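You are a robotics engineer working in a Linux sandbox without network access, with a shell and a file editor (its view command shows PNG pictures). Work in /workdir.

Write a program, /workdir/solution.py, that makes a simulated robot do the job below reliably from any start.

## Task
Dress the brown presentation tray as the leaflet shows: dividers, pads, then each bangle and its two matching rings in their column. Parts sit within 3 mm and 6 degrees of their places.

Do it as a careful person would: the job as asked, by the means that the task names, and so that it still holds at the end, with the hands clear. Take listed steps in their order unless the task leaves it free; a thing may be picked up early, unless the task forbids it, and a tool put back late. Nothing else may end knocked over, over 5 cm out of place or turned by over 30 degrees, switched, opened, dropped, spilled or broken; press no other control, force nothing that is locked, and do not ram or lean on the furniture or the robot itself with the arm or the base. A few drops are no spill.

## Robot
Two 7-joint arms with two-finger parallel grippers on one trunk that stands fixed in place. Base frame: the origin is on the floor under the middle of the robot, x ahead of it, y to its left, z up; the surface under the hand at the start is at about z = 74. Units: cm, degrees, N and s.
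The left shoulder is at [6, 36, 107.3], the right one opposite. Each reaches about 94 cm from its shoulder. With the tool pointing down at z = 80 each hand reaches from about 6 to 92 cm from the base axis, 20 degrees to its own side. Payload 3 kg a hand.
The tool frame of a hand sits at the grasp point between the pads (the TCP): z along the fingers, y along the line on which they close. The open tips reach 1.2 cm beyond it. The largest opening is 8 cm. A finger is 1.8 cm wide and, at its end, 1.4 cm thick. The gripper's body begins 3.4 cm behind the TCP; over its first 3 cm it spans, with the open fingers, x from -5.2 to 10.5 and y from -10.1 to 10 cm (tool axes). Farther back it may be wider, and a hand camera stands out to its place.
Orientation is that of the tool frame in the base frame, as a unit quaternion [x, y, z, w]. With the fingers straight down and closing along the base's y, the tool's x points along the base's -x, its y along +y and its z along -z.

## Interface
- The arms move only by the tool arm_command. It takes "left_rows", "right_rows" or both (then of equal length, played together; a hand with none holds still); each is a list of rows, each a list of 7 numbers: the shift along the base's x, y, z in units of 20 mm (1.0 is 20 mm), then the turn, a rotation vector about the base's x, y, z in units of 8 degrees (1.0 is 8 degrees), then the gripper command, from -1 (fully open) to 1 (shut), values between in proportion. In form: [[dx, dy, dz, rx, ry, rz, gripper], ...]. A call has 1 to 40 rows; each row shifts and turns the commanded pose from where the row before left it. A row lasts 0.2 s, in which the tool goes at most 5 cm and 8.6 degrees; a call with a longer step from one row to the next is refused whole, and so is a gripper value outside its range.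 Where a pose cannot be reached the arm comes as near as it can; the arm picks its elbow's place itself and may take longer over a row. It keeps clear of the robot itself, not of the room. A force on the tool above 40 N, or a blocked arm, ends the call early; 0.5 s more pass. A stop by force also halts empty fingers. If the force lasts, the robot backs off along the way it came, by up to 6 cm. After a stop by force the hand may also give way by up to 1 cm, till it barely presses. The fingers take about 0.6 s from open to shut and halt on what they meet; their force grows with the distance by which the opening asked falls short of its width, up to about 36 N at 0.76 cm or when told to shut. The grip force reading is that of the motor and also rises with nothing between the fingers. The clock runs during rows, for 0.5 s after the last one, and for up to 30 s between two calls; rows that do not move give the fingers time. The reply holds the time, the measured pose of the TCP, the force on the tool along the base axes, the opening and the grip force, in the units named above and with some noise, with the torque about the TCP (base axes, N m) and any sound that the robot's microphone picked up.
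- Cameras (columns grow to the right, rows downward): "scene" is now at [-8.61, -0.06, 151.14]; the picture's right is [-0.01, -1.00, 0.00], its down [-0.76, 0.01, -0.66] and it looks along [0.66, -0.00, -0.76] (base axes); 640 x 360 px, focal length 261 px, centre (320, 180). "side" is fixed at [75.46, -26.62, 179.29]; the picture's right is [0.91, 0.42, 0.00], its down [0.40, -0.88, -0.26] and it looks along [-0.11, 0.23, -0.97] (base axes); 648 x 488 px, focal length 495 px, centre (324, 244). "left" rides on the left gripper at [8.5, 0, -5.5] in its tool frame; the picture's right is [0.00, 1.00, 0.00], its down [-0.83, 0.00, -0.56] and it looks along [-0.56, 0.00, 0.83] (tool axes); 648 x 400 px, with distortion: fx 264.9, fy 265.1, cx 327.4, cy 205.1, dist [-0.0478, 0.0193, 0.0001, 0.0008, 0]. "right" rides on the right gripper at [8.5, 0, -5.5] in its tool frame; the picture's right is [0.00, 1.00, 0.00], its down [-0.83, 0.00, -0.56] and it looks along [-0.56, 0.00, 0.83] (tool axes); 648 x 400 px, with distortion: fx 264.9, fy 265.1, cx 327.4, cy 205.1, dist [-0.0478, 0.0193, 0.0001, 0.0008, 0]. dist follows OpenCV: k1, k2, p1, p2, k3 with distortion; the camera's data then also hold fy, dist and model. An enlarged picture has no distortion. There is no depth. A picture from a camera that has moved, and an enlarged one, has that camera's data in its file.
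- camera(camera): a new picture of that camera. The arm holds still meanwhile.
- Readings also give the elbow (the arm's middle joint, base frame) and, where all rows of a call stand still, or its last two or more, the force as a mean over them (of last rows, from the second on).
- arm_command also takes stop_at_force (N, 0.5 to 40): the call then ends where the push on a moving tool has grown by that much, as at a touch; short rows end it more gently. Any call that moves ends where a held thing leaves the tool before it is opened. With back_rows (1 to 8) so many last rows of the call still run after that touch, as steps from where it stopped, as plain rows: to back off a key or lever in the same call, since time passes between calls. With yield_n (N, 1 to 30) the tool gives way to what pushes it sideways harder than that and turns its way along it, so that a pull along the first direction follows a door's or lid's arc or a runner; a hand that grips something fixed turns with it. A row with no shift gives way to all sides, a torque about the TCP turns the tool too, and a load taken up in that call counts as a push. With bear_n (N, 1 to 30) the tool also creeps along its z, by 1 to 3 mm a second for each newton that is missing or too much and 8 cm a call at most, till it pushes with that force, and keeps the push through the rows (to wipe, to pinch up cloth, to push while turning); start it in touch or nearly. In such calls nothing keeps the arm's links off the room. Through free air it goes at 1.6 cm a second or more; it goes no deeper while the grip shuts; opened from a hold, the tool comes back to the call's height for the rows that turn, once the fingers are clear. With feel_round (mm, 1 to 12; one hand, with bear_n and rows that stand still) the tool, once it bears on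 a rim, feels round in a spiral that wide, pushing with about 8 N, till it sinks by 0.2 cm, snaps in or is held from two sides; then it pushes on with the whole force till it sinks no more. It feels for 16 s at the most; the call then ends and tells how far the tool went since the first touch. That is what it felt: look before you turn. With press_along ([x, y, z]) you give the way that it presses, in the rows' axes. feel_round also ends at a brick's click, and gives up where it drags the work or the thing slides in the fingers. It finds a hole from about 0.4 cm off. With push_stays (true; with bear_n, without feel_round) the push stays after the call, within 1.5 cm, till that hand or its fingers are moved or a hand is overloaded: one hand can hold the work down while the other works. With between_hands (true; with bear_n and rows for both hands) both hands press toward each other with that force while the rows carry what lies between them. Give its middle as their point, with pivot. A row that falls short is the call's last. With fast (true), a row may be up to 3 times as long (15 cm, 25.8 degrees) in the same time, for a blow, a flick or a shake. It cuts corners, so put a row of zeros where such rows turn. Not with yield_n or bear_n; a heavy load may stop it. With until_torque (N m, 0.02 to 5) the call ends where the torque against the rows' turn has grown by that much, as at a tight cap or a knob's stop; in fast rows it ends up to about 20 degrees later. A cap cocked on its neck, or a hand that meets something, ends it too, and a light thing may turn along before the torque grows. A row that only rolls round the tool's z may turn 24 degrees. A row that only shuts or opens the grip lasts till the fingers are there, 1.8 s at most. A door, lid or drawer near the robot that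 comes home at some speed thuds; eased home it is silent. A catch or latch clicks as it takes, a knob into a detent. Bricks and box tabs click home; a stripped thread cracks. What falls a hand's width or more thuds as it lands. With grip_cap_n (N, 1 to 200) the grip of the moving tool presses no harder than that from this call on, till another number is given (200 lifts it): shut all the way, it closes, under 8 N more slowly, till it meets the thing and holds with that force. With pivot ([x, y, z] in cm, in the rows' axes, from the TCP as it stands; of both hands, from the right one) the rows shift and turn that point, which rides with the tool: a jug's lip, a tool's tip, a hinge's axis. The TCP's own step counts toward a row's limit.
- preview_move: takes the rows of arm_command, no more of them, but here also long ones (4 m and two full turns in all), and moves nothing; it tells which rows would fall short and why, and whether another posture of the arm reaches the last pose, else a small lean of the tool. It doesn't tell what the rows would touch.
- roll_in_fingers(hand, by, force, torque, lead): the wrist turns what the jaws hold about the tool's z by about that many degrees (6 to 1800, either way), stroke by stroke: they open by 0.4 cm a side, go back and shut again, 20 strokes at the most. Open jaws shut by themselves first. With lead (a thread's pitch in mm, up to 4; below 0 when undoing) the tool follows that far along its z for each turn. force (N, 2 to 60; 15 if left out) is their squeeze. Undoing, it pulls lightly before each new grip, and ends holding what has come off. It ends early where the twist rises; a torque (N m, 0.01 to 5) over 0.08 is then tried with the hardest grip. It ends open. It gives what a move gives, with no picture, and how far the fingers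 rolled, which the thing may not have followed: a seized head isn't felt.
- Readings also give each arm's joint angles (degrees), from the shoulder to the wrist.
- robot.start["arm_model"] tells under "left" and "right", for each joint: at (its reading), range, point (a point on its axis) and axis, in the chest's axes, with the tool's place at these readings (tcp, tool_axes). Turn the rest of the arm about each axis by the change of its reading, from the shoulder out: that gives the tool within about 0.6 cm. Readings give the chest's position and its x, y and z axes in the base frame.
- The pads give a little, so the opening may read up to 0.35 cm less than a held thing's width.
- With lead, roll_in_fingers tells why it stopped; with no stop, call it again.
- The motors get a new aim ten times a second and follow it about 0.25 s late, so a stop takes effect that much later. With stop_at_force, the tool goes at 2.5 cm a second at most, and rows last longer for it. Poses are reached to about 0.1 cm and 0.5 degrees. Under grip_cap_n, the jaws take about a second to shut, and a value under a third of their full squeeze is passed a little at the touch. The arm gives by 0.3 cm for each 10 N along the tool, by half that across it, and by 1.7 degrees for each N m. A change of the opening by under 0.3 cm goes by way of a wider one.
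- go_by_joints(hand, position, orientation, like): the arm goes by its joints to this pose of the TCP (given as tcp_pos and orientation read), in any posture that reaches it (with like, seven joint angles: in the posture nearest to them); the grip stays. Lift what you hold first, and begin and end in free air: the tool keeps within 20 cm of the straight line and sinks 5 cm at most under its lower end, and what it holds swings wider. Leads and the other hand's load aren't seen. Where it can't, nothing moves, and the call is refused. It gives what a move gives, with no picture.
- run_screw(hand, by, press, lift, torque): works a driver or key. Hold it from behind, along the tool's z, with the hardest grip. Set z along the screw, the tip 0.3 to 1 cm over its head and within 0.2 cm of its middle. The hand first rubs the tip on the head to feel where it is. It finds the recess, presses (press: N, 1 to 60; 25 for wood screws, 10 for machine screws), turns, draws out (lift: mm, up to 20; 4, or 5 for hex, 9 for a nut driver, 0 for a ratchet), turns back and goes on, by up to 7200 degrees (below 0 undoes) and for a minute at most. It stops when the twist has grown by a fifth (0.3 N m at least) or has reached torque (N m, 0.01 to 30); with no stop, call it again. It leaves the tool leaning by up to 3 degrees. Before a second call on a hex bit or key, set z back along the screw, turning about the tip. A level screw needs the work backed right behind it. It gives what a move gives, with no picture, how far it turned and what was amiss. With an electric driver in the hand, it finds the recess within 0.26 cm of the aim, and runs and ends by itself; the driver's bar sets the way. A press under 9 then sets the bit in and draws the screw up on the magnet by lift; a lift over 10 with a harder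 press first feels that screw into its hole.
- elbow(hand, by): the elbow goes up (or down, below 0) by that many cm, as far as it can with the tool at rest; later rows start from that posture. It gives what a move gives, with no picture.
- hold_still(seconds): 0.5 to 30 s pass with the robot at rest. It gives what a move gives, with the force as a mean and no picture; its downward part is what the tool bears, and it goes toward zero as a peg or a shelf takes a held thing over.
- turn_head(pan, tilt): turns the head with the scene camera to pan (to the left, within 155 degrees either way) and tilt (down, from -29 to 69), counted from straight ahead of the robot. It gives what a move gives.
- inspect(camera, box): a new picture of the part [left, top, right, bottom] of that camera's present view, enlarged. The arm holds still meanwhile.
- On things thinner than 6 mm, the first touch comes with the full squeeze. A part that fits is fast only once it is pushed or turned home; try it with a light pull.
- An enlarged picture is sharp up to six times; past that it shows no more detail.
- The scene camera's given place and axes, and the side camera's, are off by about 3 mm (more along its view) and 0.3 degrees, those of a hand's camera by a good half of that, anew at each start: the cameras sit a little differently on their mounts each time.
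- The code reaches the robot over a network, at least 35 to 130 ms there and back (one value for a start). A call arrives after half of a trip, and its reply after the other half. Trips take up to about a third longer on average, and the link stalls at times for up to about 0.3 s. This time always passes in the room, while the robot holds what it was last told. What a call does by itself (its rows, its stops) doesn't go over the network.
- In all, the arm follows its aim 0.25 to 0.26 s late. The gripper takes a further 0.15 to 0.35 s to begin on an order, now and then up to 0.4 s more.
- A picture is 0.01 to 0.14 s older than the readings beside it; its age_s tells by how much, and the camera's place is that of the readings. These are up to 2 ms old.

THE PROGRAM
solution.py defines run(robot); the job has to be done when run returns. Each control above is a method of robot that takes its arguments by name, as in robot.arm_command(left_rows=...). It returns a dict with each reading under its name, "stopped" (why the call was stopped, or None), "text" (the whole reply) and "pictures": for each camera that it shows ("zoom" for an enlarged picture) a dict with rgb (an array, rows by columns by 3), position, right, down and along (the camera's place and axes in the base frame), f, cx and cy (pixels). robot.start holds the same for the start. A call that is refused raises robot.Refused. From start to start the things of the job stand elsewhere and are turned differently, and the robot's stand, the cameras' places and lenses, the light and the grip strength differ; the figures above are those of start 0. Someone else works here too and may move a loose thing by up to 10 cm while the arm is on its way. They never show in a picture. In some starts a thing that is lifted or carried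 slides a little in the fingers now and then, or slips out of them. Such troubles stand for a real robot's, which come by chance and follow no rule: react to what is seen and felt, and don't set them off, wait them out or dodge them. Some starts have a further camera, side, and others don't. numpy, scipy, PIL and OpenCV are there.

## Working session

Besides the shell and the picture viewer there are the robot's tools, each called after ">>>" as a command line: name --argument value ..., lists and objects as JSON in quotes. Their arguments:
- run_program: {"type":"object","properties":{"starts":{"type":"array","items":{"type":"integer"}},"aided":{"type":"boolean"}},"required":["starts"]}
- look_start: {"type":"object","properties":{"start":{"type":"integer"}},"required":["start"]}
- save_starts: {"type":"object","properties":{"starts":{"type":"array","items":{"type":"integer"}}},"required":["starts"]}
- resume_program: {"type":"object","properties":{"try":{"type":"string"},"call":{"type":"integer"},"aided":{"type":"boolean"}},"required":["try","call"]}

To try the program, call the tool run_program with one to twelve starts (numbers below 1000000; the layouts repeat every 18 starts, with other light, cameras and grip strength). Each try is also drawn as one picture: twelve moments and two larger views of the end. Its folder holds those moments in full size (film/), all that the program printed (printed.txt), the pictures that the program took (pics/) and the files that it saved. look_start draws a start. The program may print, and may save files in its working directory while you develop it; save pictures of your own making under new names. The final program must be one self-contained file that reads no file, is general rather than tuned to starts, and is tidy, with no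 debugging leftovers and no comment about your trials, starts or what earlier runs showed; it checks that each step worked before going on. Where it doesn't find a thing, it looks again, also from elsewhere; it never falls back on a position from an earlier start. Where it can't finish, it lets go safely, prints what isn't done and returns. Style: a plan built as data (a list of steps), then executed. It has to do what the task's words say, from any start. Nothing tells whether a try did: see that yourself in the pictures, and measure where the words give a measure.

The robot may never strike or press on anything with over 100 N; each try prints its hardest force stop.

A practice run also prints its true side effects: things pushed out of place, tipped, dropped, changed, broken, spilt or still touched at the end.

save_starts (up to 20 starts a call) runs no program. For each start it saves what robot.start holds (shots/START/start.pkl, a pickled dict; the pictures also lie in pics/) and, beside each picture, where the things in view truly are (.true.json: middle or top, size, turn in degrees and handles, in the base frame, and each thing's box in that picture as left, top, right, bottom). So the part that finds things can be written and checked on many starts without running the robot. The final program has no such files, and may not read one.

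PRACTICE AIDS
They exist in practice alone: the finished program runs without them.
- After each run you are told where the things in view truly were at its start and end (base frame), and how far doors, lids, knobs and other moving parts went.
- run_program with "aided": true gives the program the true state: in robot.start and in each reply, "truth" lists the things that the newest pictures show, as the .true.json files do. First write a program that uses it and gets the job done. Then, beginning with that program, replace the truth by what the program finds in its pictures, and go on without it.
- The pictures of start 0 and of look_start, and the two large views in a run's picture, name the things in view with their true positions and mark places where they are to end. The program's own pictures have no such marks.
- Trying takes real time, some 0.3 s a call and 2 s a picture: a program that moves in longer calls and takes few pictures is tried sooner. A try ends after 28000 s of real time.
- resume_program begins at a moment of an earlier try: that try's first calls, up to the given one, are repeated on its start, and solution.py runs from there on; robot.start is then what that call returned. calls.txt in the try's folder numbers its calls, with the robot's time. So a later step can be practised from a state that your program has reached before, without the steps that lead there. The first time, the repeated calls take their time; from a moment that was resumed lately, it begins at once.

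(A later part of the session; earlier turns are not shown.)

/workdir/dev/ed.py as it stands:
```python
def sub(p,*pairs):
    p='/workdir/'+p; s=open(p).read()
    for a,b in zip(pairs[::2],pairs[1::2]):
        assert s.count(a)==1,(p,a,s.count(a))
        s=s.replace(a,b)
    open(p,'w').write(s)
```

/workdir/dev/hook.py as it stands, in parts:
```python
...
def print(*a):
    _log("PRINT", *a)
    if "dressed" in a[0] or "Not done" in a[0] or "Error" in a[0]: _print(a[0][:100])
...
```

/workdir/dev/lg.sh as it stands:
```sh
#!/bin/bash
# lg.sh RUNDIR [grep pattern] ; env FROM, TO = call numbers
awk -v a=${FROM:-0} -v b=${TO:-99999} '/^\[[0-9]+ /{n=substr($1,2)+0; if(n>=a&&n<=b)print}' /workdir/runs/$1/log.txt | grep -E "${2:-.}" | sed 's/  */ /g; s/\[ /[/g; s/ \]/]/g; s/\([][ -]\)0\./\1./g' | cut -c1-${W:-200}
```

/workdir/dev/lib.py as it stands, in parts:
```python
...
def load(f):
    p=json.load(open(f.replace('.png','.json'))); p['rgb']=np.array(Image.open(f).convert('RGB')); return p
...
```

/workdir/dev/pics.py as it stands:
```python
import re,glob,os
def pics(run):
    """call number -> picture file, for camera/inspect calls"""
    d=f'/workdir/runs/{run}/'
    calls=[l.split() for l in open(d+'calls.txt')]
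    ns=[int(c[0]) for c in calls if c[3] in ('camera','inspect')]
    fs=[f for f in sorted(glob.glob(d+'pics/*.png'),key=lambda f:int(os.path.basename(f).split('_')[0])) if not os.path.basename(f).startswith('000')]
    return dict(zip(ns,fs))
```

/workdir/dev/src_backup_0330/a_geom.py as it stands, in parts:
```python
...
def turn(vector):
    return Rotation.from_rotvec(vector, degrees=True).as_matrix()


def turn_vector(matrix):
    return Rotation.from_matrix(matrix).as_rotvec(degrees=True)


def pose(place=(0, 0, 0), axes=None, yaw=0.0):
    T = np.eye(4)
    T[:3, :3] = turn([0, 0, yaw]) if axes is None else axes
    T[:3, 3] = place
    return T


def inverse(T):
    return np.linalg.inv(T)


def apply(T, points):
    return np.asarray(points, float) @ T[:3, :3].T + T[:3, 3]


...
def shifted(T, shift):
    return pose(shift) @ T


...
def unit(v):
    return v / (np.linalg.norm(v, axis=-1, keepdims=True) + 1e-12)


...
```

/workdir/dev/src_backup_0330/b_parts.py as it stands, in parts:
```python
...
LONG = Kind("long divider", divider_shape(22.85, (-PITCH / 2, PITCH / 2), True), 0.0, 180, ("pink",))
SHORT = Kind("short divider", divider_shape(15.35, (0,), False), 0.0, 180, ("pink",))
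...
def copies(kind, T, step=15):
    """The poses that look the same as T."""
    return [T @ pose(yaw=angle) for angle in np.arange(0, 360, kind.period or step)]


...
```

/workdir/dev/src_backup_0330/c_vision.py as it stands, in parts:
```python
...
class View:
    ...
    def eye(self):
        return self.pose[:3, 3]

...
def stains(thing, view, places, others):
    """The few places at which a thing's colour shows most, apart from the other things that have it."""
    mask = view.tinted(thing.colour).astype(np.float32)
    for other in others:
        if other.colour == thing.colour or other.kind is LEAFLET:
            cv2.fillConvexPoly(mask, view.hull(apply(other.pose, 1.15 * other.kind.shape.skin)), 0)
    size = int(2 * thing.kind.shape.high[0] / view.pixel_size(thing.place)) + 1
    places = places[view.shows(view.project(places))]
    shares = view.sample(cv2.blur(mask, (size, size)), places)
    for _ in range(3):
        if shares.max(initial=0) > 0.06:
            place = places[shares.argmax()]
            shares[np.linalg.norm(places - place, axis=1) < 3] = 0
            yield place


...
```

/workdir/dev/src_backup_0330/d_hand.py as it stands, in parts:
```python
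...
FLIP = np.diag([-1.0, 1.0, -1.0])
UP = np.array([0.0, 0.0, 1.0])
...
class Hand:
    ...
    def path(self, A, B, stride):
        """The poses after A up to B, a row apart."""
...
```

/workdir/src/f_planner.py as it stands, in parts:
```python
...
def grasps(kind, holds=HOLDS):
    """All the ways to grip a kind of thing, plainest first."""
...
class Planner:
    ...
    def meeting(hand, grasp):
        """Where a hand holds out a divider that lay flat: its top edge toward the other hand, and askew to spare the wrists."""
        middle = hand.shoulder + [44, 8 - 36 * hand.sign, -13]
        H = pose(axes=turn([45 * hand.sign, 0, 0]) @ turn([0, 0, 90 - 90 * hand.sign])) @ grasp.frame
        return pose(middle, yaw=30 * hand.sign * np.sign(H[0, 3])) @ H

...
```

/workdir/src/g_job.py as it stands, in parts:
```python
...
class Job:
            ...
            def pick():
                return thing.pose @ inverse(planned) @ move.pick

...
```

```bash
cd /workdir && FROM=255 TO=300 W=230 dev/lg.sh 023_start148 | grep -v "tray True"; python - <<'E'
import pickle,numpy as np
np.set_printoptions(precision=0,suppress=True,linewidth=200)
for j in pickle.load(open('/workdir/runs/023_start148/joints.pkl','rb')):
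    if 255<=j[0]<=285 and j[1]!='camera': print(j[0],j[1],np.array(j[2]),np.array(j[4]))
E
```

```text
[256 463s] feel True off [.07 -.05 1.9] f [.4 .2 -.1]
[256 463s] pressed True off [.07 -.05 1.5] [.12 -.19 .15]
[263 470s] in_place yellow bangle True [.05 -.03 -.01 .01 .04 .] q .77 TRUE [-.05 -.05 .]
[263 470s] STEP green bangle cpu 78
[264 470s] choose left cost 3.6/1.6 pick [86.54 35.24 75.63] yaw -.0 tilt 7.2 put [48.46 -4.94 76.24] yaw -15.1 tilt 16.0 RELAY 
[266 476s] sight [85.86 34.87 75.52] yaw .1 tilt 13.2 q .70 est-true [-.04 .07 .02] TILT 13 z 75.5
[268 479s] near True [85.84 34.85 75.56] yaw .1 tilt 13.4 [.57, .67] est-true [-.06 .05 .06] TILT 13 z 75.5
[270 484s] feel False off [.01 -.08 .05] f [. .1 -.3]
[271 485s] took w 6.41 err [. -.09 .03] f [-.9 -.8 -.3]
[274 496s] feel True off [.01 -.11 .59] f [-.8 -.3 -.5]
[274 496s] aside [48.65 -5.1 74.91] yaw -15.2 tilt .2
[278 505s] STOP stopped in row 14 (left hand): the arm was blocked (forearm on something outside); the commanded pose is now the measured one
[278 505s] TROUBLE stopped in row 14 (left hand): the arm was blocked (forearm on something outside) 
[278 505s] PRINT green bangle: stopped in row 14 (left hand): the arm was blocked (forearm on something outside)
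[278 505s] STEP green bangle cpu 82
[279 506s] elbow left [-.94 47.45 136.86] [-1.57 45.77 137.46]
[281 509s] elbow left [-7.83 47.05 134.56] [-7.62 40.92 136.39]
[282 509s] choose right cost .6/0.0 pick [48.65 -5.1 75.66] yaw 29.8 tilt .2 put [76.39 -12.56 79.36] yaw 29.9 tilt .1 
[284 513s] sight [48.72 -5.05 74.82] yaw -15.2 tilt .2 q .71 est-true [.02 .05 .02]
[286 515s] near True [48.76 -5.03 74.71] yaw -15.2 tilt .8 [.71, .7] est-true [.06 .07 -.09]
[288 520s] feel False off [.11 .03 -.02] f [-.9 .1 -.2]
[289 521s] took w 6.45 err [.1 -.03 -.01] f [.1 -.2 .8]
[291 525s] held [-.06 .01 .03 .35 .05 -.] w 6.45 [.59, .59] est-true [.06 .04 -.06]
[293 529s] feel True off [.07 -.02 1.59] f [-.3 -.6 -.4]
[293 529s] pressed True off [.07 -.02 1.19] [-. .03 -.03]
[298 535s] in_place green bangle True [-.04 -.01 -.02 . .06 .] q .54 TRUE [-.05 -.05 .]
[298 535s] STEP left red ring cpu 84
[299 535s] choose right cost .6/0.0 pick [65.35 -23.52 76.71] yaw 89.9 tilt .1 put [68.86 4.24 77.92] yaw 90.0 tilt .0 
255 arm_command [39. 49. -6. 96.  8. 11. -2.] [69. -5. 81.]
256 arm_command [39. 50. -5. 95.  8. 11. -2.] [69. -5. 79.]
257 arm_command [39. 50. -5. 95.  8. 11. -2.] [69. -5. 80.]
258 arm_command [39. 50. -5. 95.  8. 11. -2.] [69. -5. 80.]
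259 arm_command [39. 50. -5. 95.  8. 11. -2.] [69. -5. 80.]
260 arm_command [39. 50. -5. 95.  8. 11. -2.] [69. -5. 80.]
261 arm_command [39. 46. -6. 97.  8. 13. -2.] [69. -5. 83.]
262 arm_command [39. 42. -6. 98.  8. 16. -1.] [69. -5. 87.]
265 arm_command [  7.  62. -11.  58.  11.  55.  -4.] [87. 35. 85.]
267 arm_command [  6.  67. -10.  52.  11.  58.  -3.] [86. 35. 80.]
269 arm_command [  6.  69. -10.  50.  11.  59.  -3.] [86. 35. 79.]
270 arm_command [  6.  74. -10.  46.  11.  58.  -3.] [86. 35. 76.]
271 arm_command [  6.  74. -10.  46.  11.  58.  -3.] [86. 35. 76.]
272 arm_command [  6.  71. -10.  48.  11.  59.  -3.] [86. 35. 78.]
273 arm_command [ 62.  34. -16. 126.  -2.   7.  36.] [48. -5. 78.]
274 arm_command [ 60.  38. -15. 124.  -1.   5.  36.] [48. -5. 76.]
275 arm_command [ 60.  38. -15. 124.  -1.   5.  36.] [48. -5. 76.]
276 arm_command [ 62.  34. -16. 126.  -2.   8.  35.] [48. -5. 79.]
277 arm_command [ 63.  28. -18. 128.  -3.  12.  36.] [48. -5. 83.]
278 arm_command [ 42. -36. -29. 155. -21.  54.  24.] [ 42.  28. 104.]
279 elbow [ 36. -35. -24. 156. -16.  53.  21.] [ 42.  28. 104.]
280 arm_command [ 25. -44. -30. 149. -21.  73.   9.] [ 40.  42. 110.]
281 elbow [ 10. -40. -17. 149. -12.  70.   0.] [ 40.  42. 110.]
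283 arm_command [ 10. -40. -17. 149. -12.  70.   0.] [ 40.  42. 110.]
285 arm_command [ 10. -40. -17. 149. -12.  70.   0.] [ 40.  42. 110.]
```

```bash
cd /workdir && TO=41 W=230 dev/lg.sh 023_start149; grep -h calib runs/023_*/log.txt | sed 's/  */ /g' | cut -c1-150; ls runs/023_start148/film runs/023_start148/pics | head -40
```

```text
[4 4s] head tray [62.26 6.06 75.52] yaw .2 tilt .0 [.8]
[4 4s] tray [62.26 6.06 75.52] yaw .2 tilt .0 mat [60.06 5.6 74.04] yaw .3 tilt .0 leaflet [78.83 7.17 74.49] yaw .1 tilt 25.5
[15 19s] elbow left [29.92 33.86 129.5] [26.97 27.73 130.98]
[17 22s] calib [62.89 5.61 75.5] yaw .1 tilt .4 q .53 [.01 -. .49 .49 .01 -.06]
[29 40s] elbow right [33.15 -29.19 123.91] [28.44 -22.23 126.65]
[31 43s] calib [62.53 4.94 75.48] yaw -.2 tilt .0 q .86 [. -.07 .21 -.03 -.19 .15]
[34 48s] head tray [62.26 6.06 75.52] yaw .2 tilt .0 [.83]
[40 48s] survey 18 rb 70,25 .70; cb 54,25 .67; cr 48,13 .60; ps 66,-23 .74; ps 69,-23 .69; yr 51,-14 .69; yr 56,-19 .65; cb 60,43 .76; cr 60,33 .68; yb 78,46 .67; cb 80,36 .62; cr 42,30 .67; gb 49,43 .66; pl 72,-23 .50; rr 51,-24 
[40 48s] STEP long divider cpu 44
[41 48s] choose right cost .7/0.0 pick [72.01 -22.56 77.09] yaw 90.1 tilt .2 put [62.53 4.94 77.58] yaw 89.8 tilt .0 
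[16 21s] calib [72.55 -5.12 75.5 ] yaw -0.1 tilt 0.1 q 0.86 [ 0.04 0.07 -0.07 0.02 -0.09 0.17]
[31 44s] calib [72.61 -5.01 75.39] yaw -0.2 tilt 0.1 q 0.79 [-0.01 0.03 0.25 0.01 0.02 0.04]
[17 21s] calib [67.42 5.01 75.5 ] yaw -0.1 tilt 0.0 q 0.87 [ 0.18 -0.01 0.28 -0.02 -0.11 -0.02]
[31 42s] calib [67.44 4.93 75.47] yaw -0.1 tilt 0.0 q 0.85 [ 0.09 -0.12 -0.27 0.03 -0.17 0.01]
[17 22s] calib [62.46 4.94 75.53] yaw -0.0 tilt 0.0 q 0.86 [ 0.03 -0.04 0.3 0.08 0. 0.01]
[32 44s] calib [62.52 4.94 75.47] yaw -0.0 tilt 0.1 q 0.83 [ 0.04 -0.1 -0.12 0.18 -0.16 0.01]
[17 23s] calib [72.59 5.02 75.57] yaw 0.1 tilt 0.0 q 0.90 [-0.09 -0.02 -0.56 -0.06 -0.01 0.08]
[30 43s] calib [72.51 5.03 75.51] yaw 0.1 tilt 0.2 q 0.88 [ 0.08 0.04 0.13 -0.04 -0.07 -0.08]
[17 23s] calib [67.44 0.05 75.51] yaw 0.0 tilt 0.0 q 0.90 [-0.26 0.07 -0.29 0.15 -0.08 -0.07]
[31 43s] calib [67.41 -0.08 75.51] yaw -0.1 tilt 0.0 q 0.85 [0.17 0.01 0.19 0.13 0.06 0.1 ]
[16 21s] calib [77.58 4.93 75.52] yaw 0.1 tilt 0.1 q 0.88 [-0.08 0.05 -0.19 0.01 0. -0.06]
[30 42s] calib [77.59 5.05 75.36] yaw -0.2 tilt 0.1 q 0.88 [ 0.12 0.19 0.08 0.06 -0.06 0.15]
[17 22s] calib [62.53 5.08 75.52] yaw 0.1 tilt 0.1 q 0.91 [ 0.11 -0.01 0.17 -0.02 0.03 -0.02]
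[31 43s] calib [62.45 5.03 75.36] yaw 0.2 tilt 0.1 q 0.85 [ 0.11 0.02 0.04 -0.04 0.08 0.08]
[17 21s] calib [67.54 -0.03 75.62] yaw 0.0 tilt 0.1 q 0.84 [ 0.06 -0.04 0.03 -0.02 0.12 -0.06]
[31 41s] calib [67.52 0.02 75.51] yaw -0.3 tilt 0.1 q 0.89 [-0.03 -0.02 0.14 0.12 -0.07 0.17]
[16 20s] calib [72.47 -4.95 75.44] yaw -0.3 tilt 0.2 q 0.81 [-0.16 0.01 0.04 -0.12 -0.04 0.06]
[31 42s] calib [72.43 -5. 75.52] yaw -0.1 tilt 0.1 q 0.87 [ 0.02 0.04 -0.13 0.07 -0.16 0.1 ]
[17 22s] calib [62.89 5.61 75.5 ] yaw 0.1 tilt 0.4 q 0.53 [ 0.01 -0. 0.49 0.49 0.01 -0.06]
[31 43s] calib [62.53 4.94 75.48] yaw -0.2 tilt 0.0 q 0.86 [ 0. -0.07 0.21 -0.03 -0.19 0.15]
[17 22s] calib [63.37 3.99 74.58] yaw -0.1 tilt 0.2 q 0.43 [ 0.06 0.11 -0.12 0.16 -0.12 0.15]
[37 48s] calib [62.43 5.01 75.55] yaw 0.0 tilt 0.0 q 0.87 [ 0.16 -0.02 -0.31 0.13 0.01 0.14]
[52 69s] calib [62.46 4.93 75.43] yaw -0.0 tilt 0.0 q 0.90 [-0.09 -0.04 0.09 -0.08 0.06 -0.01]
[17 23s] calib [62.53 -5.1 75.5 ] yaw 0.0 tilt 0.1 q 0.84 [ 0.03 -0.04 -0.05 0.11 0.06 -0.03]
[31 43s] calib [62.57 -5.01 75.42] yaw 0.1 tilt 0.1 q 0.89 [ 0.08 -0.08 -0.33 -0.12 -0.04 -0.07]
runs/023_start148/film:
00_0s.png
01_27s.png
02_61s.png
03_90s.png
04_129s.png
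05_191s.png
06_243s.png
07_340s.png
08_422s.png
09_525s.png
10_726s.png
11_781s.png

runs/023_start148/pics:
000_left.json
000_left.png
000_right.json
000_right.png
000_scene.json
000_scene.png
000_side.json
000_side.png
003_scene.json
003_scene.png
004_zoom.json
004_zoom.png
008_left.json
008_left.png
011_left.json
011_left.png
015_left.json
015_left.png
018_left.json
018_left.png
024_right.json
024_right.png
028_right.json
028_right.png
031_right.json
```

View /workdir/runs/023_start148/film.png

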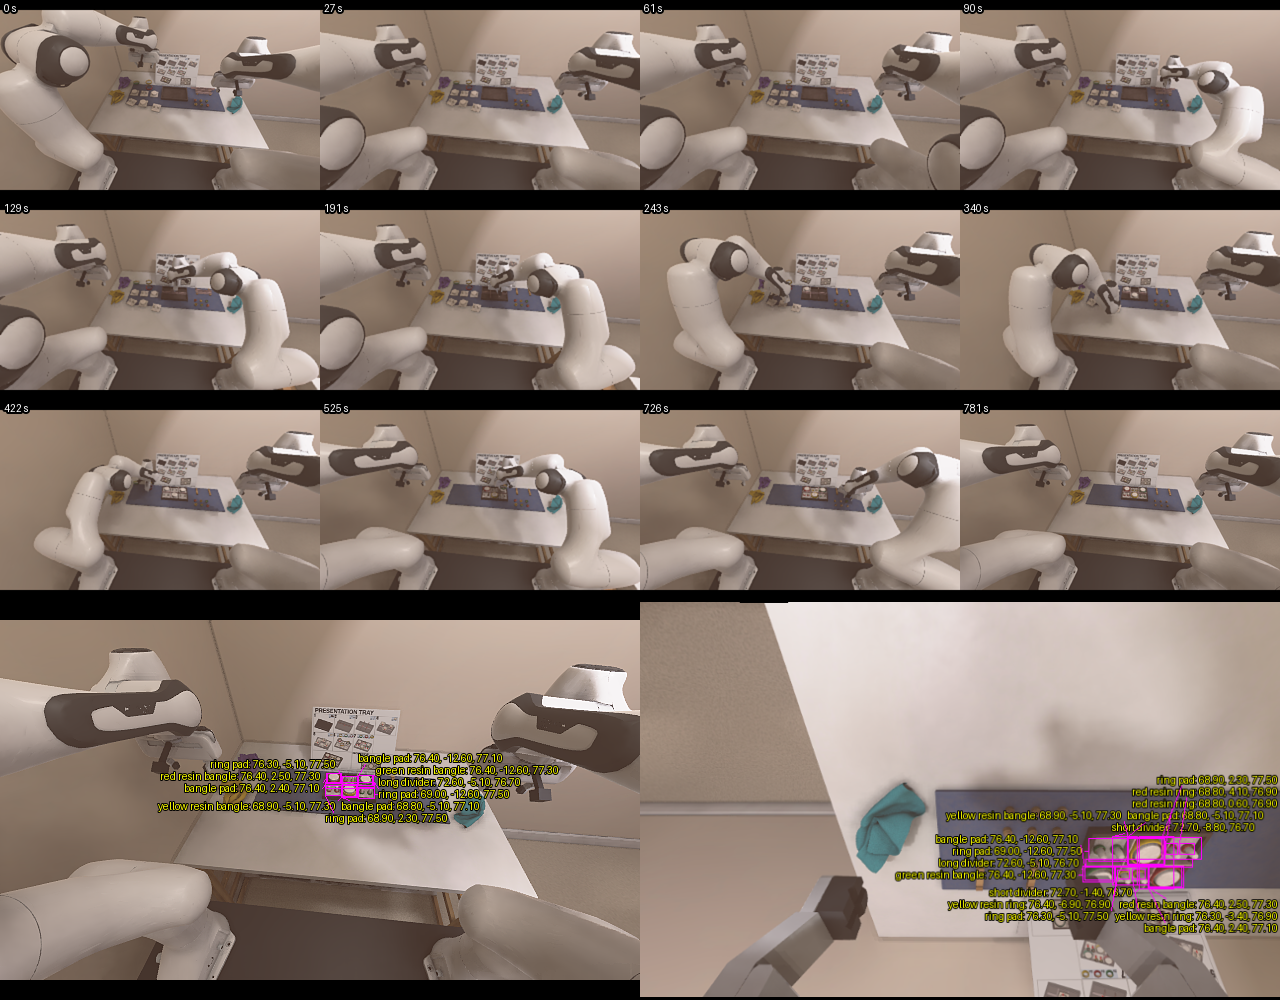

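```bash
cd /workdir && grep -H "STOP.*blocked" runs/*/log.txt | cut -c1-170; grep -h calib runs/*/log.txt | grep -o " q [0-9.]*" | sort | uniq -c | awk '{printf "%s:%s ", $3,$1}'; echo; grep -H calib runs/*/log.txt | awk '{for(i=1;i<=NF;i++) if($i=="q" && $(i+1)<0.76) print}' | sed 's/  */ /g' | cut -c1-150; cat dev/t15.py; TO=20 dev/lg.sh 023_start150
```

```text
runs/013_start4/log.txt:[264 534s] STOP stopped in row 12 (left hand): the arm was blocked (forearm on something outside); the commanded pose is now the measured one
runs/013_start4/log.txt:[265 544s] STOP stopped in row 2 (left hand): the arm was blocked (forearm on something outside); the commanded pose is now the measured one
runs/013_start4/log.txt:[266 554s] STOP stopped in row 2 (left hand): the arm was blocked (forearm on something outside); the commanded pose is now the measured one
runs/013_start4/log.txt:[267 564s] STOP stopped in row 3 (left hand): the arm was blocked; the commanded pose is now the measured one
runs/014_start7/log.txt:[175 453s] STOP stopped in row 10 (left hand): the arm was blocked; the commanded pose is now the measured one
runs/014_start7/log.txt:[177 455s] STOP stopped in row 3 (left hand): the arm was blocked; the commanded pose is now the measured one
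runs/019_start114/log.txt:[567 1125s] STOP stopped in row 2 (left hand): the arm was blocked; the commanded pose is now the measured one
runs/021_start126/log.txt:[208 593s] STOP stopped in row 2 (left hand): the arm was blocked (forearm on something outside); the commanded pose is now the measured one
runs/021_start127/log.txt:[105 265s] STOP stopped in row 13 (left hand): the arm was blocked (forearm on something outside); the commanded pose is now the measured one
runs/021_start127/log.txt:[106 267s] STOP stopped (left hand): the arm was blocked; the commanded pose is now the measured one
runs/021_start127/log.txt:[107 268s] STOP stopped in row 2 (left hand): the arm was blocked; the commanded pose is now the measured one
runs/021_start130/log.txt:[217 667s] STOP stopped in row 1 (left hand): the arm was blocked (forearm on something outside); the commanded pose is now the measured one
runs/021_start130/log.txt:[219 669s] STOP stopped in row 4 (left hand): the arm was blocked (forearm on something outside); the commanded pose is now the measured one
runs/023_start148/log.txt:[278 505s] STOP stopped in row 14 (left hand): the arm was blocked (forearm on something outside); the commanded pose is now the measured one
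0.43:1 0.53:1 0.79:1 0.80:1 0.81:4 0.82:6 0.83:3 0.84:10 0.85:13 0.86:13 0.87:23 0.88:28 0.89:11 0.90:10 0.91:3 0.92:1 
runs/023_start149/log.txt:[17 22s] calib [62.89 5.61 75.5 ] yaw 0.1 tilt 0.4 q 0.53 [ 0.01 -0. 0.49 0.49 0.01 -0.06]
runs/023_start150/log.txt:[17 22s] calib [63.37 3.99 74.58] yaw -0.1 tilt 0.2 q 0.43 [ 0.06 0.11 -0.12 0.16 -0.12 0.15]
from lib import *
import re,sys
# replay sightings and in_place checks of a run
def state(run,n):
    fs=sorted(glob.glob(f'/workdir/runs/{run}/state_*.pkl'),key=lambda f:int(f.split('_')[-1][:-4]))
    return pickle.load(open([f for f in fs if int(f.split('_')[-1][:-4])<n][-1],'rb'))
K={k.name:k for k in (*DIVIDERS,*PADS,*BANDS,TRAY,MAT,LEAFLET,RACK,STAND)}
def dec(v):
    if isinstance(v,tuple) and len(v) and isinstance(v[0],str) and v[0]=='THING': return Thing(K[v[1]],*v[2:])
    if isinstance(v,list): return [dec(x) for x in v]
    if isinstance(v,dict): return {k:dec(x) for k,x in v.items()}
    return v
def job_at(run,n):
    st=state(run,n); j=Job.__new__(Job); b=j.bench=Bench.__new__(Bench); b.holders=[]; vars(b).update(dec(st['bench'])); b.plan=make_plan()
    j.mounts={h['side']:h['mount'] for h in st['hands']}; return j
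def view_at(run,n,j):
    f=pics(run)[n]; side=os.path.basename(f)[:-4].split('_')[1]
    return view_of(f,j.mounts.get(side,j.bench.mount))
if __name__=='__main__':
  plan={s.name:s for s in make_plan()}
  for run in sys.argv[1:]:
    for l in open(f'/workdir/runs/{run}/log.txt'):
        m=re.match(r'\[(\d+) \d+s\]   in_place (.*) (True|False) (\[.*?\]) q (\S+) est-true (\[.*\])',l)
        if m and 'divider' not in m[2]:
            n=int(m[1]); j=job_at(run,n); v=view_at(run,n,j); st=plan[m[2]]; b=j.bench
            old=np.array(m[4][1:-1].split(),float); et=np.array(m[6][1:-1].split(),float)
            b.follow_tray([v]); goal=b.tray.pose@st.goal
            f=refine_at_rest(st.kind.shape,goal,[v],(.3,.3,.4,4,4,2),[b.tray,*b.placed.values()],.05)
            e=difference(goal,nearest_copy(st.kind,f.pose,goal))
            print(run[-1],m[2].ljust(17),old,m[5],'->',e,round(f.quality,2),' est-true',(et+e[:3]-old[:3]))
def full_job(run,n):
    j=job_at(run,n); st=state(run,n); j.hands=[]
    for h in st['hands']:
        H=Hand.__new__(Hand); vars(H).update(dec(h)); j.hands.append(H)
    j.planner=Planner(j.bench,j.hands); return j
[4 5s] head tray [63.34 4.25 75.52] yaw -.3 tilt .1 [.62]
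[4 5s] tray [63.34 4.25 75.52] yaw -.3 tilt .1 mat [61.13 3.62 74.03] yaw -.2 tilt .2 leaflet [79.21 4.21 74.68] yaw .3 tilt 24.9
[15 19s] elbow left [30.92 33.69 128.16] [28.98 29.69 129.6]
[17 22s] calib [63.37 3.99 74.58] yaw -.1 tilt .2 q .43 [.06 .11 -.12 .16 -.12 .15]
[17 22s] PRINT finding the tray: the left hand doesn't see the tray where the head does
[19 28s] elbow left [-4.34 24.18 136.13] [-5.16 26.39 136.11]
```

```bash
cd /workdir && FROM=196 TO=214 W=200 dev/lg.sh 021_start126 | grep -v "tray True"; echo; FROM=205 TO=224 W=200 dev/lg.sh 021_start130| grep -v "tray True"; echo; FROM=560 TO=570 W=200 dev/lg.sh 019_start114; sed -n 276,281p runs/023_start148/calls.txt; cat dev/lib.py
```

```text
[196 570s] feel False off [-.02 -.02 .02] f [-.2 .9 .6]
[197 571s] took w 2.42 err [.12 -.14 -.45] f [. -.2 -.2]
[205 589s] feel False off [-. .02 .07] f [.4 -.4 -.1]
[206 590s] took w .25 err [-. .07 .03] f [.3 -.5 -.5]
[206 590s] handed [50.09 8.08 94.61] yaw -.2 tilt 44.8 [.87, .77] est-true [-.09 -.2 .1] TILT 45 z 95.4
[208 593s] STOP stopped in row 2 (left hand): the arm was blocked (forearm on something outside); the commanded pose is now the measured one
[210 597s] elbow left [27.28 54.81 123.23] [20.03 35.21 136.68]
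[212 604s] elbow left [-1.36 17.59 133.] [-5.36 27.76 136.64]
[214 611s] feel True off [.08 .01 2.19] f [.5 -.5 .7]
[214 611s] aside [46.89 -9.25 74.94] yaw 90.1 tilt .2

[206 611s] tri 3 [47.01 -19.83 74.02] yaw 76.2 tilt 89.1 -> [47.01 -19.83 74.] yaw 76.2 tilt 88.7 q .69 est-true [.1 -.03 -.07] TILT 90 z 74.1
[206 611s] sight [47.01 -19.83 74.] yaw 76.2 tilt 88.7 q .79 est-true [.1 -.03 -.07] TILT 90 z 74.1
[207 611s] choose right cost 3.4/2.0 pick [44.27 -25.82 75.28] yaw 76.1 tilt 1.3 put [43.52 8.01 96.07] yaw -.0 tilt 45.0 FLAT
[209 643s] near True [46.98 -19.84 74.06] yaw 76.1 tilt 89.6 [.77, .8] est-true [.07 -.04 -.03] TILT 90 z 74.1
[211 648s] feel True off [.03 .1 .45] f [. .3 1.3]
[212 649s] took w 2.41 err [.11 -. -.06] f [.4 .1 .2]
[217 667s] STOP stopped in row 1 (left hand): the arm was blocked (forearm on something outside); the commanded pose is now the measured one
[219 669s] STOP stopped in row 4 (left hand): the arm was blocked (forearm on something outside); the commanded pose is now the measured one
[221 673s] elbow left [7.23 47.17 137.8] [6.75 41.57 139.35]
[224 686s] feel True off [.04 .09 1.16] f [-.5 .4 .4]
[224 686s] aside [50.4 -7.3 74.01] yaw -92.2 tilt 89.9

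[561 1110s] near True [39.32 5.42 74.53] yaw -90.5 tilt .4 [.69, .63] est-true [-.08 .02 .13]
[563 1115s] feel False off [-.07 .04 .01] f [.2 .4 1.]
[564 1116s] took w 2.2 err [-.04 -.06 .01] f [.7 -.5 .3]
[567 1125s] STOP stopped in row 2 (left hand): the arm was blocked; the commanded pose is now the measured one
[568 1134s] feel True off [-.05 .08 2.49] f [.8 -.5 .2]
276 498.8 s arm_command
277 500.3 s arm_command
278 504.7 s arm_command
279 505.9 s elbow
280 507.5 s arm_command
281 508.7 s elbow
import json,glob,os,pickle,time
from PIL import Image
import cv2
for _f in sorted(glob.glob('/workdir/src/[a-y]_*.py')): exec(compile(open(_f).read(),_f,'exec'))
np.set_printoptions(precision=2,suppress=True,linewidth=160)
def load(f):
    p=json.load(open(f.replace('.png','.json'))); p['rgb']=np.array(Image.open(f).convert('RGB')); return p
def truth(s):
    th={}
    for f in glob.glob(f'/workdir/shots/{s%18}/pics/*.true.json'):
        for t in json.load(open(f))['things']: th[(t['name'],tuple(t['centre']))]=t
    return list(th.values())
def tray_true(s): return np.array([t for t in truth(s) if t['name']=='long divider'][0]['centre'])+[-9.4,27.5,-1.0]
def draw(view,items,col=(0,255,0)):
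    im=np.zeros((400,648,3),np.uint8); im[:view.height,:view.width]=view.rgb[:400]
    im[:view.height,:view.width][view.covered[:400]>0]//=2
    for sh,T in items:
        for q in view.outline(sh,T,200)[1]:
            if np.abs(q).max()<5000: cv2.circle(im,tuple(np.round(q).astype(int)),0,col,-1)
    return im
def sheet(ims,f='/workdir/dev/m1.png',cols=3,scale=1):
    ims=list(ims)
    while len(ims)%cols: ims.append(ims[0]*0)
    a=np.vstack([np.hstack(ims[i:i+cols]) for i in range(0,len(ims),cols)])
    if scale!=1: a=cv2.resize(a,None,fx=scale,fy=scale,interpolation=cv2.INTER_AREA)
    Image.fromarray(a).save(f)
def view_of(f,mount=None):
    d=os.path.dirname(f); cam=os.path.basename(f)[:-4].split('_')[1]; cam='scene' if cam=='zoom' else cam
    return View(load(f),np.zeros(6) if mount is None else np.array(mount),white_of(load(f'{d}/000_{cam}.png')))
def crop(view,items,centre,half=60,z=4):
    c=np.round(view.project(np.array(centre,float))).astype(int); x0=int(np.clip(c[0]-half,0,view.width-2*half)); y0=int(np.clip(c[1]-half,0,view.height-2*half))
    im=cv2.resize(view.rgb[y0:y0+2*half,x0:x0+2*half],None,fx=z,fy=z,interpolation=cv2.INTER_CUBIC)
    for sh,T in items:
        for q in view.outline(sh,T,400)[1]:
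            if np.abs(q).max()<5000: cv2.circle(im,tuple(np.round((q-[x0,y0]+.5)*z-.5).astype(int)),1,(0,255,0),-1)
    return im
from pics import pics
```

```bash
cd /workdir/dev && cat > ik.py <<'E'
from lib import *
S=pickle.load(open('/workdir/shots/0/start.pkl','rb'))
class Arm:
    def __init__(s,side):
        m=S['arm_model'][side]; s.at=np.array(m['at']); s.rng=np.array(m['range']); s.P=np.array(m['point'])+[0,0,107.3]; s.A=unit(np.array(m['axis']))
        s.T=pose(np.array(m['tcp'])+[0,0,107.3],np.array(m['tool_axes']).T@FLIP)
    def fk(s,q):
        M=np.eye(4); ax=[]; pt=[]
        for k in range(7):
            ax.append(M[:3,:3]@s.A[k]); pt.append(apply(M,s.P[k]))
            R=turn(s.A[k]*(q[k]-s.at[k])); M=M@pose(s.P[k]-R@s.P[k],R)
        return M@s.T,np.array(ax),np.array(pt)
    def step(s,q,H,pull=0,rest=None):
        for _ in range(6):
            T,ax,pt=s.fk(q); J=np.vstack([np.cross(ax,T[:3,3]-pt).T/100,ax.T])
            e=np.r_[(H[:3,3]-T[:3,3])/100,np.radians(turn_vector(H[:3,:3]@T[:3,:3].T))]
            free=np.ones(7)
            for _ in range(2):
                d=np.linalg.pinv(J*free,1e-3)@e; n=q+np.degrees(d); free*=(n>s.rng[:,0])&(n<s.rng[:,1])
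            q=np.clip(n,*s.rng.T)
        return q
    def follow(s,q,poses):
        E=[]
        for H in poses: q=s.step(q,H); E.append(s.fk(q)[2][3])
        return q,np.array(E)
def hand_of(side):
    h=Hand.__new__(Hand); h.side=side; h.sign=1 if side=='left' else -1; h.shoulder=np.array([6,36*h.sign,107.3]); h.home=pose(h.shoulder+[34,6*h.sign,3]); return h
if __name__=='__main__':
    np.set_printoptions(precision=0,suppress=True)
    for run,a,b in (('023_start148',272,281),('022_start8',419,445)):
        J=[j for j in pickle.load(open(f'/workdir/runs/{run}/joints.pkl','rb')) if a<=j[0]<=b]
        for k,side in ((2,'left'),(3,'right')):
            A=Arm(side); h=hand_of(side)
            for p,n in zip(J,J[1:]):
                q0,q1=np.array(p[k]),np.array(n[k])
                if np.abs(q0-q1).max()>8:
                    q,E=A.follow(q0,h.path(A.fk(q0)[0],A.fk(q1)[0],1.5)); print(n[0],n[1],side,q1,q,A.fk(q1)[2][3],E[-1],A.fk(q1)[0][:3,3])
E
python ik.py
```

```text
273 arm_command left [ 62.  34. -16. 126.  -2.   7.  36.] [ 65.  35. -18. 126.   7.   7.  29.] [ 20.  16. 129.] [ 19.  15. 129.] [48. -5. 78.]
278 arm_command left [ 42. -36. -29. 155. -21.  54.  24.] [ 43. -37. -31. 155. -22.  54.  25.] [ -1.  48. 137.] [ -1.  48. 137.] [ 42.  28. 104.]
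280 arm_command left [ 25. -44. -30. 149. -21.  73.   9.] [ 25. -45. -30. 149. -22.  73.   9.] [ -8.  47. 135.] [ -8.  47. 135.] [ 40.  42. 110.]
281 elbow left [ 10. -40. -17. 149. -12.  70.   0.] [ 25. -44. -30. 149. -21.  73.   9.] [ -8.  41. 137.] [ -8.  47. 135.] [ 40.  42. 110.]
423 arm_command left [  24.  -13.  -20.  136.   46.   62. -197.] [  24.  -13.  -20.  136.   46.   62. -197.] [  8.  38. 140.] [  8.  38. 140.] [ 52.  23. 109.]
424 arm_command left [  31.    0.  -14.  137.   63.   48. -206.] [  31.   -0.  -14.  137.   63.   48. -206.] [ 14.  34. 139.] [ 14.  34. 139.] [52. 12. 99.]
432 arm_command left [ 54.  41. -30.  93.  24.  52. -77.] [ 54.  41. -30.  93.  24.  52. -77.] [ 25.  17. 126.] [ 25.  17. 126.] [66.  2. 88.]
435 arm_command left [ 61.  56. -40.  89.  43.  52.   4.] [ 61.  56. -40.  89.  43.  52.   4.] [ 25.  12. 120.] [ 25.  12. 120.] [66.  2. 80.]
439 arm_command left [ 54.  41. -29.  93.  24.  53. -77.] [ 53.  41. -29.  93.  23.  53. -76.] [ 25.  17. 126.] [ 25.  17. 126.] [66.  2. 88.]
442 arm_command left [ 61.  55. -39.  89.  42.  51.   4.] [ 62.  55. -39.  89.  42.  51.   4.] [ 25.  13. 120.] [ 25.  12. 120.] [66.  2. 80.]
420 arm_command right [ 61.  12. -11. 121.  -2.  44.  28.] [ 78.  13. -28. 121.   4.  44.  24.] [ 14. -24. 137.] [ 13. -23. 136.] [43.  8. 96.]
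421 arm_command right [ 46.   8.   2. 132.  83.  29. -25.] [ 46.   8.   1. 132.  83.  29. -25.] [ 15. -27. 137.] [ 15. -27. 137.] [44.  8. 96.]
430 arm_command right [ 38. -16.  -4. 144.  60.  41. -10.] [ 38. -16.  -4. 144.  60.  41.  -9.] [  6. -37. 140.] [  6. -37. 140.] [ 43.  -3. 107.]
431 arm_command right [  2. -39. -11. 149.  -7.  70.  -3.] [  2. -39. -10. 149.  -7.  69.  -3.] [ -8. -38. 137.] [ -8. -38. 137.] [ 40. -42. 110.]
```

```bash
cd /workdir/dev && cat > t35.py <<'E'
from ik import *
np.set_printoptions(precision=0,suppress=True)
A=Arm('left'); h=hand_of('left')
def raise_elbow(q):
    T,_,pt=A.fk(q); side=unit(np.cross(UP,T[:3,3]-h.shoulder))
    if abs((pt[3]-h.shoulder)@side)<=7: return q
    for _ in range(200):
        T,ax,pt=A.fk(q); J=np.vstack([np.cross(ax,T[:3,3]-pt).T/100,ax.T]); n=np.linalg.svd(J)[2][-1]*2
        best=max((q+n,q-n),key=lambda x:A.fk(x)[2][3][2])
        if A.fk(best)[2][3][2]<pt[3][2]+0.08: break
        q=A.step(best,T)
    return q
if __name__=='__main__':
  cases=[]
  for f in sorted(glob.glob('/workdir/runs/023_*/joints.pkl')):
    J=[j for j in pickle.load(open(f,'rb')) if j[1] in('arm_command','elbow')]
    home=[np.linalg.norm(np.array(j[4])-[40,42,110.3])<2 for j in J]
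    for k in range(1,len(J)):
        if home[k] and not home[k-1] and J[k-1][4][2]<100:
            nxt=[j for j,hh in zip(J[k:],home[k:]) if not hh]
            cases.append((np.array(J[k-1][2]),A.fk(np.array(nxt[0][2]))[0] if nxt else None))
    E=np.array([A.fk(np.array(j[2]))[2][3] for j in J]); print(f[14:26],E[:,1].max())
  cases+=[(np.array([63,28,-18,128,-3,12,36.]),pose([48,-5,85])),(np.array([63,28,-18,128,-3,12,36.]),pose([44,-12,85],yaw=-60))]
  cases=cases[::2]+cases[-2:]
  for off in ([34,6,3],[40,6,3],[44,6,3],[44,6,0],[48,6,0]):
    H=pose(h.shoulder+off); out=[]
    for q,nxt in cases:
        T=A.fk(q)[0]; up=shifted(T,UP*max(89.5-T[2,3],0))
        q,E=A.follow(q,h.path(T,up,3)+h.path(up,H,3)); m=E[:,1].max(); q=raise_elbow(q); m2=0
        if nxt is not None: q2,E=A.follow(q,h.path(H,nxt,3)); m2=E[:,1].max()
        out.append((m,m2,q[1]))
    print(off,np.percentile(out,[50,90,100],axis=0).T.ravel(),out[-1])
E
time python t35.py
```

```text
023_start140 39.721578476357344
023_start141 41.19619672214712
023_start142 40.60077719051436
023_start143 44.44010145257836
023_start144 43.732471005404776
023_start145 43.06449145974182
023_start146 40.290500164830306
023_start147 37.71274452474502
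023_start148 47.5561616009376
023_start149 42.65391576633038
023_start150 39.51433221291859
023_start151 39.500991540351436
[34, 6, 3] [ 34.  38.  51.  34.  39.  40. -38. -38. -38.] (np.float64(51.11844405636494), np.float64(40.48389984289225), np.float64(-39.59960101507501))
[40, 6, 3] [ 35.  37.  48.  35.  38.  42. -27. -27. -27.] (np.float64(48.442371777210724), np.float64(42.07615009946762), np.float64(-29.30732233484301))
[44, 6, 3] [ 35.  37.  46.  35.  38.  43. -19. -19. -19.] (np.float64(46.046348391438244), np.float64(43.369094857142414), np.float64(-23.882191435097887))
[44, 6, 0] [ 35.  37.  45.  35.  38.  43. -18. -18. -18.] (np.float64(45.42478845756331), np.float64(43.172129030007916), np.float64(-22.41517832285444))
[48, 6, 0] [ 36.  38.  42.  36.  38.  42. -11. -11. -11.] (np.float64(42.37822277327845), np.float64(42.29504997400748), np.float64(-15.705092082346853))
real	0m41.360s
user	0m41.264s
sys	0m0.112s
```

```bash
cd /workdir/dev && cat > t36.py <<'E'
from t35 import *
cases=[np.array([63,28,-18,128,-3,12,36.])]
q0=np.array([0,-38,0,149,0,70,10.]); q0=A.step(A.step(q0,h.home),h.home)
for p,yaw in (([44,-12,84],-60),([40,-10,84],0),([40,10,84],-90),([60,-25,84],-30),([38,25,84],30),([80,-10,84],-100)):
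    q=A.follow(q0,h.path(h.home,pose([70,5,85]),3)+h.path(pose([70,5,85]),pose(p,yaw=yaw),3))[0]; cases.append(raise_elbow(q))
for off,porch in (([34,6,3],None),([45,6,2],None),([34,6,3],[56,4,-12]),([40,6,3],[56,4,-12]),([40,6,3],[52,6,-10])):
    H=pose(h.shoulder+off); out=[]
    for q in cases:
        T=A.fk(q)[0]; W=[T,shifted(T,UP*max(89.5-T[2,3],0))]+([pose(h.shoulder+porch)] if porch else [])+[H]
        q,E=A.follow(q,[x for a,b in zip(W,W[1:]) for x in h.path(a,b,3)]); out.append(E[:,1].max())
    print(off,porch,np.array(out))
# hand-over
class B: pass
for yy in (8,0,-6):
 for home in ([34,6,3],[45,6,2]):
  res=[]
  for kind in (LONG,SHORT):
    for giver in ('left','right'):
        for g in [g for g in grasps(kind) if g.hold.flat and not g.hold.aside and g.cost<2.01]:
            G,Tk=hand_of(giver),hand_of('left' if giver=='right' else 'right'); AG,AT=Arm(G.side),Arm(Tk.side)
            M=shifted(Planner.meeting(G,g),[0,yy-8,0]); D=M@inverse(g.frame)
            gr=grasps(kind)[0]; pick=max((T@gr.frame for T in copies(kind,D)),key=lambda H:H[:3,0]@(M[:3,3]-D[:3,3]))
            info=[]
            for hand,arm,W in ((G,AG,[pose([60,10*G.sign,84],yaw=-40*G.sign),pose(M[:3,3],yaw=-40*G.sign),M,shifted(M,16*M[:3,2]),pose(G.shoulder+np.array(home)*[1,G.sign,1])]),
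                               (Tk,AT,[shifted(pick,18*pick[:3,2]),pick,pose([70,0,88],yaw=-90*Tk.sign)])):
                H0=pose(hand.shoulder+np.array(home)*[1,hand.sign,1]); q=arm.step(arm.step(q0,H0),H0); W=[H0]+W; Q=[]
                for x in [x for a,b in zip(W,W[1:]) for x in hand.path(a,b,3)]: q=arm.step(q,x); Q.append(np.r_[q,arm.fk(q)[2][3][1]*hand.sign])
                Q=np.array(Q); info.append((hand.side[0],int(Q[:,7].max()),int(Q[:,6].min()),int(np.abs(Q[:,0]).max())))
            res.append(info)
  print(yy,home); [print('   ',r) for r in res[:4]]
E
time python t36.py
```

```text
[34, 6, 3] None [51. 35. 41. 32. 41. 41. 20.]
[45, 6, 2] None [45. 36. 39. 32. 39. 39. 20.]
[34, 6, 3] [56, 4, -12] [46. 37. 37. 39. 38. 38. 23.]
[40, 6, 3] [56, 4, -12] [45. 37. 38. 39. 38. 38. 23.]
[40, 6, 3] [52, 6, -10] [46. 37. 38. 38. 38. 39. 22.]
8 [34, 6, 3]
    [('l', 38, -45, 25), ('r', 48, -209, 163)]
    [('l', 37, -204, 58), ('r', 37, -63, 34)]
    [('r', 49, -123, 162), ('l', 38, -64, 35)]
    [('r', 37, -35, 32), ('l', 57, -136, 163)]
8 [45, 6, 2]
    [('l', 37, -45, 25), ('r', 44, -209, 164)]
    [('l', 37, -204, 60), ('r', 37, -62, 32)]
    [('r', 48, -123, 152), ('l', 37, -62, 32)]
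    [('r', 37, -35, 32), ('l', 54, -152, 160)]
0 [34, 6, 3]
    [('l', 37, -40, 27), ('r', 52, -132, 163)]
    [('l', 45, -173, 161), ('r', 38, -64, 35)]
    [('r', 45, -173, 162), ('l', 38, -64, 35)]
    [('r', 37, -40, 27), ('l', 52, -132, 164)]
0 [45, 6, 2]
    [('l', 37, -40, 27), ('r', 50, -147, 161)]
    [('l', 45, -174, 162), ('r', 37, -62, 32)]
    [('r', 45, -174, 162), ('l', 37, -62, 32)]
    [('r', 37, -40, 27), ('l', 50, -147, 162)]
-6 [34, 6, 3]
    [('l', 37, -36, 30), ('r', 56, -135, 162)]
    [('l', 48, -132, 163), ('r', 38, -64, 35)]
    [('r', 37, -203, 62), ('l', 37, -63, 34)]
    [('r', 38, -44, 26), ('l', 49, -203, 164)]
-6 [45, 6, 2]
    [('l', 37, -36, 31), ('r', 53, -151, 161)]
    [('l', 47, -132, 156), ('r', 37, -62, 32)]
    [('r', 37, -203, 67), ('l', 37, -62, 32)]
    [('r', 37, -44, 26), ('l', 46, -209, 164)]
real	0m42.054s
user	0m41.859s
sys	0m0.117s
```

```bash
cd /workdir/dev && python - <<'E'
from ed import sub
sub('dev/ik.py','R=turn(s.A[k]*(q[k]-s.at[k]))','R=cv2.Rodrigues(s.A[k]*np.radians(q[k]-s.at[k]))[0]','for _ in range(6):','for _ in range(3):')
E
cat > t37.py <<'E'
from t35 import *
q0=np.array([0,-38,0,149,0,70,10.])
def trial(kind,giver,g,x,yy,z,d,home=[45,6,2],tl=0):
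    G,Tk=hand_of(giver),hand_of('left' if giver=='right' else 'right'); AG,AT=Arm(G.side),Arm(Tk.side)
    H=pose(axes=turn([45*G.sign,0,0])@turn([0,0,90-90*G.sign]))@g.frame
    M=pose([x,yy,z],yaw=d)@H; D=M@inverse(g.frame)
    gr=[a for a in grasps(kind) if not a.hold.flat and np.allclose(a.frame,a.taking)][tl]; pick=max((T@gr.frame for T in copies(kind,D)),key=lambda H:H[:3,0]@(M[:3,3]-D[:3,3]))
    info=[]
    for hand,arm,W in ((G,AG,[pose([60,10*G.sign,84],yaw=-40*G.sign),pose(M[:3,3],yaw=-40*G.sign),M,shifted(M,16*M[:3,2]),pose(G.shoulder+np.array(home)*[1,G.sign,1])]),
                       (Tk,AT,[shifted(pick,18*pick[:3,2]),pick,pose([70,0,88],yaw=-90*Tk.sign)])):
        H0=pose(hand.shoulder+np.array(home)*[1,hand.sign,1]); q=q0
        for _ in range(3): q=arm.step(q,H0)
        W=[H0]+W; Q=[]
        for p in [p for a,b in zip(W,W[1:]) for p in hand.path(a,b,4)]:
            q=arm.step(q,p); Q.append(np.r_[q,arm.fk(q)[2][3][1]*hand.sign])
        Q=np.array(Q); info+=[Q[:,7].max(),Q[:,6].min(),Q[:,6].max(),np.abs(Q[:,[0,2]]).max(),np.abs(Q[:,4]).max()]
    return np.array(info)
if __name__=='__main__':
  gs=[g for g in grasps(LONG) if g.hold.flat and not g.hold.aside and g.cost<2.01]
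  for g in gs:
    near=(pose(axes=turn([45,0,0]))@g.frame)[0,3]<0; print('near' if near else 'far')
    for x,yy in itertools.product((50,60),(-8,0,8)):
        for d in (-45,-30,-15,0,15,30,45):
            r=trial(LONG,'left',g,x,yy,94,d)
            if max(r[3],r[8])<100: print('  ',x,yy,d,r)
E
time python t37.py
```

```text
near
   50 0 -15 [  37.  -36.    4.   29.   70.   47. -208.  -13.   96.   94.]
   50 0 15 [  40.  -33.   13.   34.  104.   41. -209.  -13.   80.   54.]
   50 0 30 [  38.  -54.   33.   36.  137.   44. -206.  -13.   74.   42.]
   50 8 -45 [ 37. -53.  -5.  20.  40.  43. -90. -12.  46.  10.]
   50 8 -15 [  39.  -39.   -5.   29.   63.   42. -202.  -12.   79.   95.]
   50 8 0 [  41.  -34.   -3.   35.   79.   39. -205.  -12.   59.   80.]
   50 8 15 [  43.  -34.    2.   40.   98.   38. -208.  -12.   54.   66.]
   50 8 30 [  46.  -42.   21.   46.  124.   37. -209.  -12.   43.   49.]
   60 -8 -30 [  37.  -31.    4.   28.   47.   45. -203.  -13.   85.   98.]
   60 -8 -15 [  37.  -25.    7.   31.   58.   39. -207.  -13.   59.   80.]
   60 -8 0 [  37.  -19.   10.   34.   68.   38. -209.  -13.   44.   63.]
   60 -8 15 [  37.  -17.   20.   54.   77.   44. -203.  -13.   59.   45.]
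   60 0 -30 [  37.  -38.   -4.   23.   48.   41. -198.  -13.   74.   98.]
   60 0 -15 [  37.  -32.   -1.   25.   60.   39. -202.  -13.   58.   82.]
   60 0 0 [  37.  -27.    2.   27.   73.   38. -205.  -13.   54.   69.]
   60 0 15 [  37.  -24.    9.   30.   86.   37. -209.  -13.   50.   57.]
   60 8 -30 [  37.  -44.   -6.   18.   46.   39. -190.  -12.   66.   93.]
   60 8 -15 [  37.  -38.   -6.   19.   58.   38. -195.  -12.   57.   80.]
   60 8 0 [  37.  -33.   -6.   21.   71.   37. -199.  -13.   53.   68.]
   60 8 15 [  37.  -29.   -2.   23.   86.   37. -202.  -12.   50.   56.]
   60 8 30 [  37.  -31.   11.   26.  104.   37. -205.  -12.   48.   44.]
far
   50 -8 -45 [  39. -184.    9.   62.   16.   44.  -69.   31.   64.  131.]
   50 -8 -30 [  41. -176.    7.   67.   23.   42.  -67.    8.   46.  103.]
   50 -8 -15 [  44. -168.    5.   82.   39.   40.  -65.   -5.   38.   85.]
   50 0 -30 [  42. -186.    2.   63.   20.   41.  -66.   13.   46.  109.]
   50 0 -15 [  44. -182.   -1.   75.   32.   39.  -65.   -1.   38.   90.]
   50 8 -45 [  39. -203.   -2.   52.   15.   37.  -52.  104.   99.   60.]
   50 8 -30 [  42. -199.   -5.   52.   22.   38.  -65.   19.   46.  110.]
   50 8 -15 [  41. -199.   -6.   58.   33.   37.  -64.    4.   39.   90.]
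   50 8 0 [  38. -201.   -6.   68.   49.   37.  -63.   -4.   34.   75.]
   50 8 15 [  37. -202.   -6.   70.   65.   37.  -63.   -6.   32.   63.]
   50 8 30 [  37. -205.   -6.   66.   84.   37.  -62.   -7.   31.   52.]
   60 -8 -30 [  38. -179.    0.   56.   14.   38.  -65.    3.   39.   90.]
   60 -8 -15 [  41. -170.   -2.   62.   19.   37.  -64.   -5.   35.   76.]
   60 -8 0 [  44. -159.   -3.   74.   30.   37.  -63.   -8.   34.   64.]
   60 0 -30 [  41. -183.   -4.   57.   14.   37.  -64.    8.   39.   91.]
   60 0 -15 [  43. -175.   -6.   63.   19.   37.  -63.   -2.   34.   77.]
   60 0 0 [  47. -168.   -6.   74.   31.   37.  -63.   -6.   33.   65.]
   60 8 -45 [  42. -196.   -6.   54.   14.   37.  -63.   38.   47.  101.]
   60 8 -30 [  42. -189.   -6.   56.   13.   37.  -63.   14.   40.   85.]
   60 8 -15 [  45. -183.   -6.   59.   18.   37.  -63.    2.   34.   74.]
   60 8 0 [  47. -179.   -6.   69.   27.   37.  -62.   -5.   32.   63.]
   60 8 15 [  48. -174.   -6.   88.   48.   37.  -62.   -7.   32.   54.]
real	0m37.351s
user	0m37.007s
sys	0m0.121s
```

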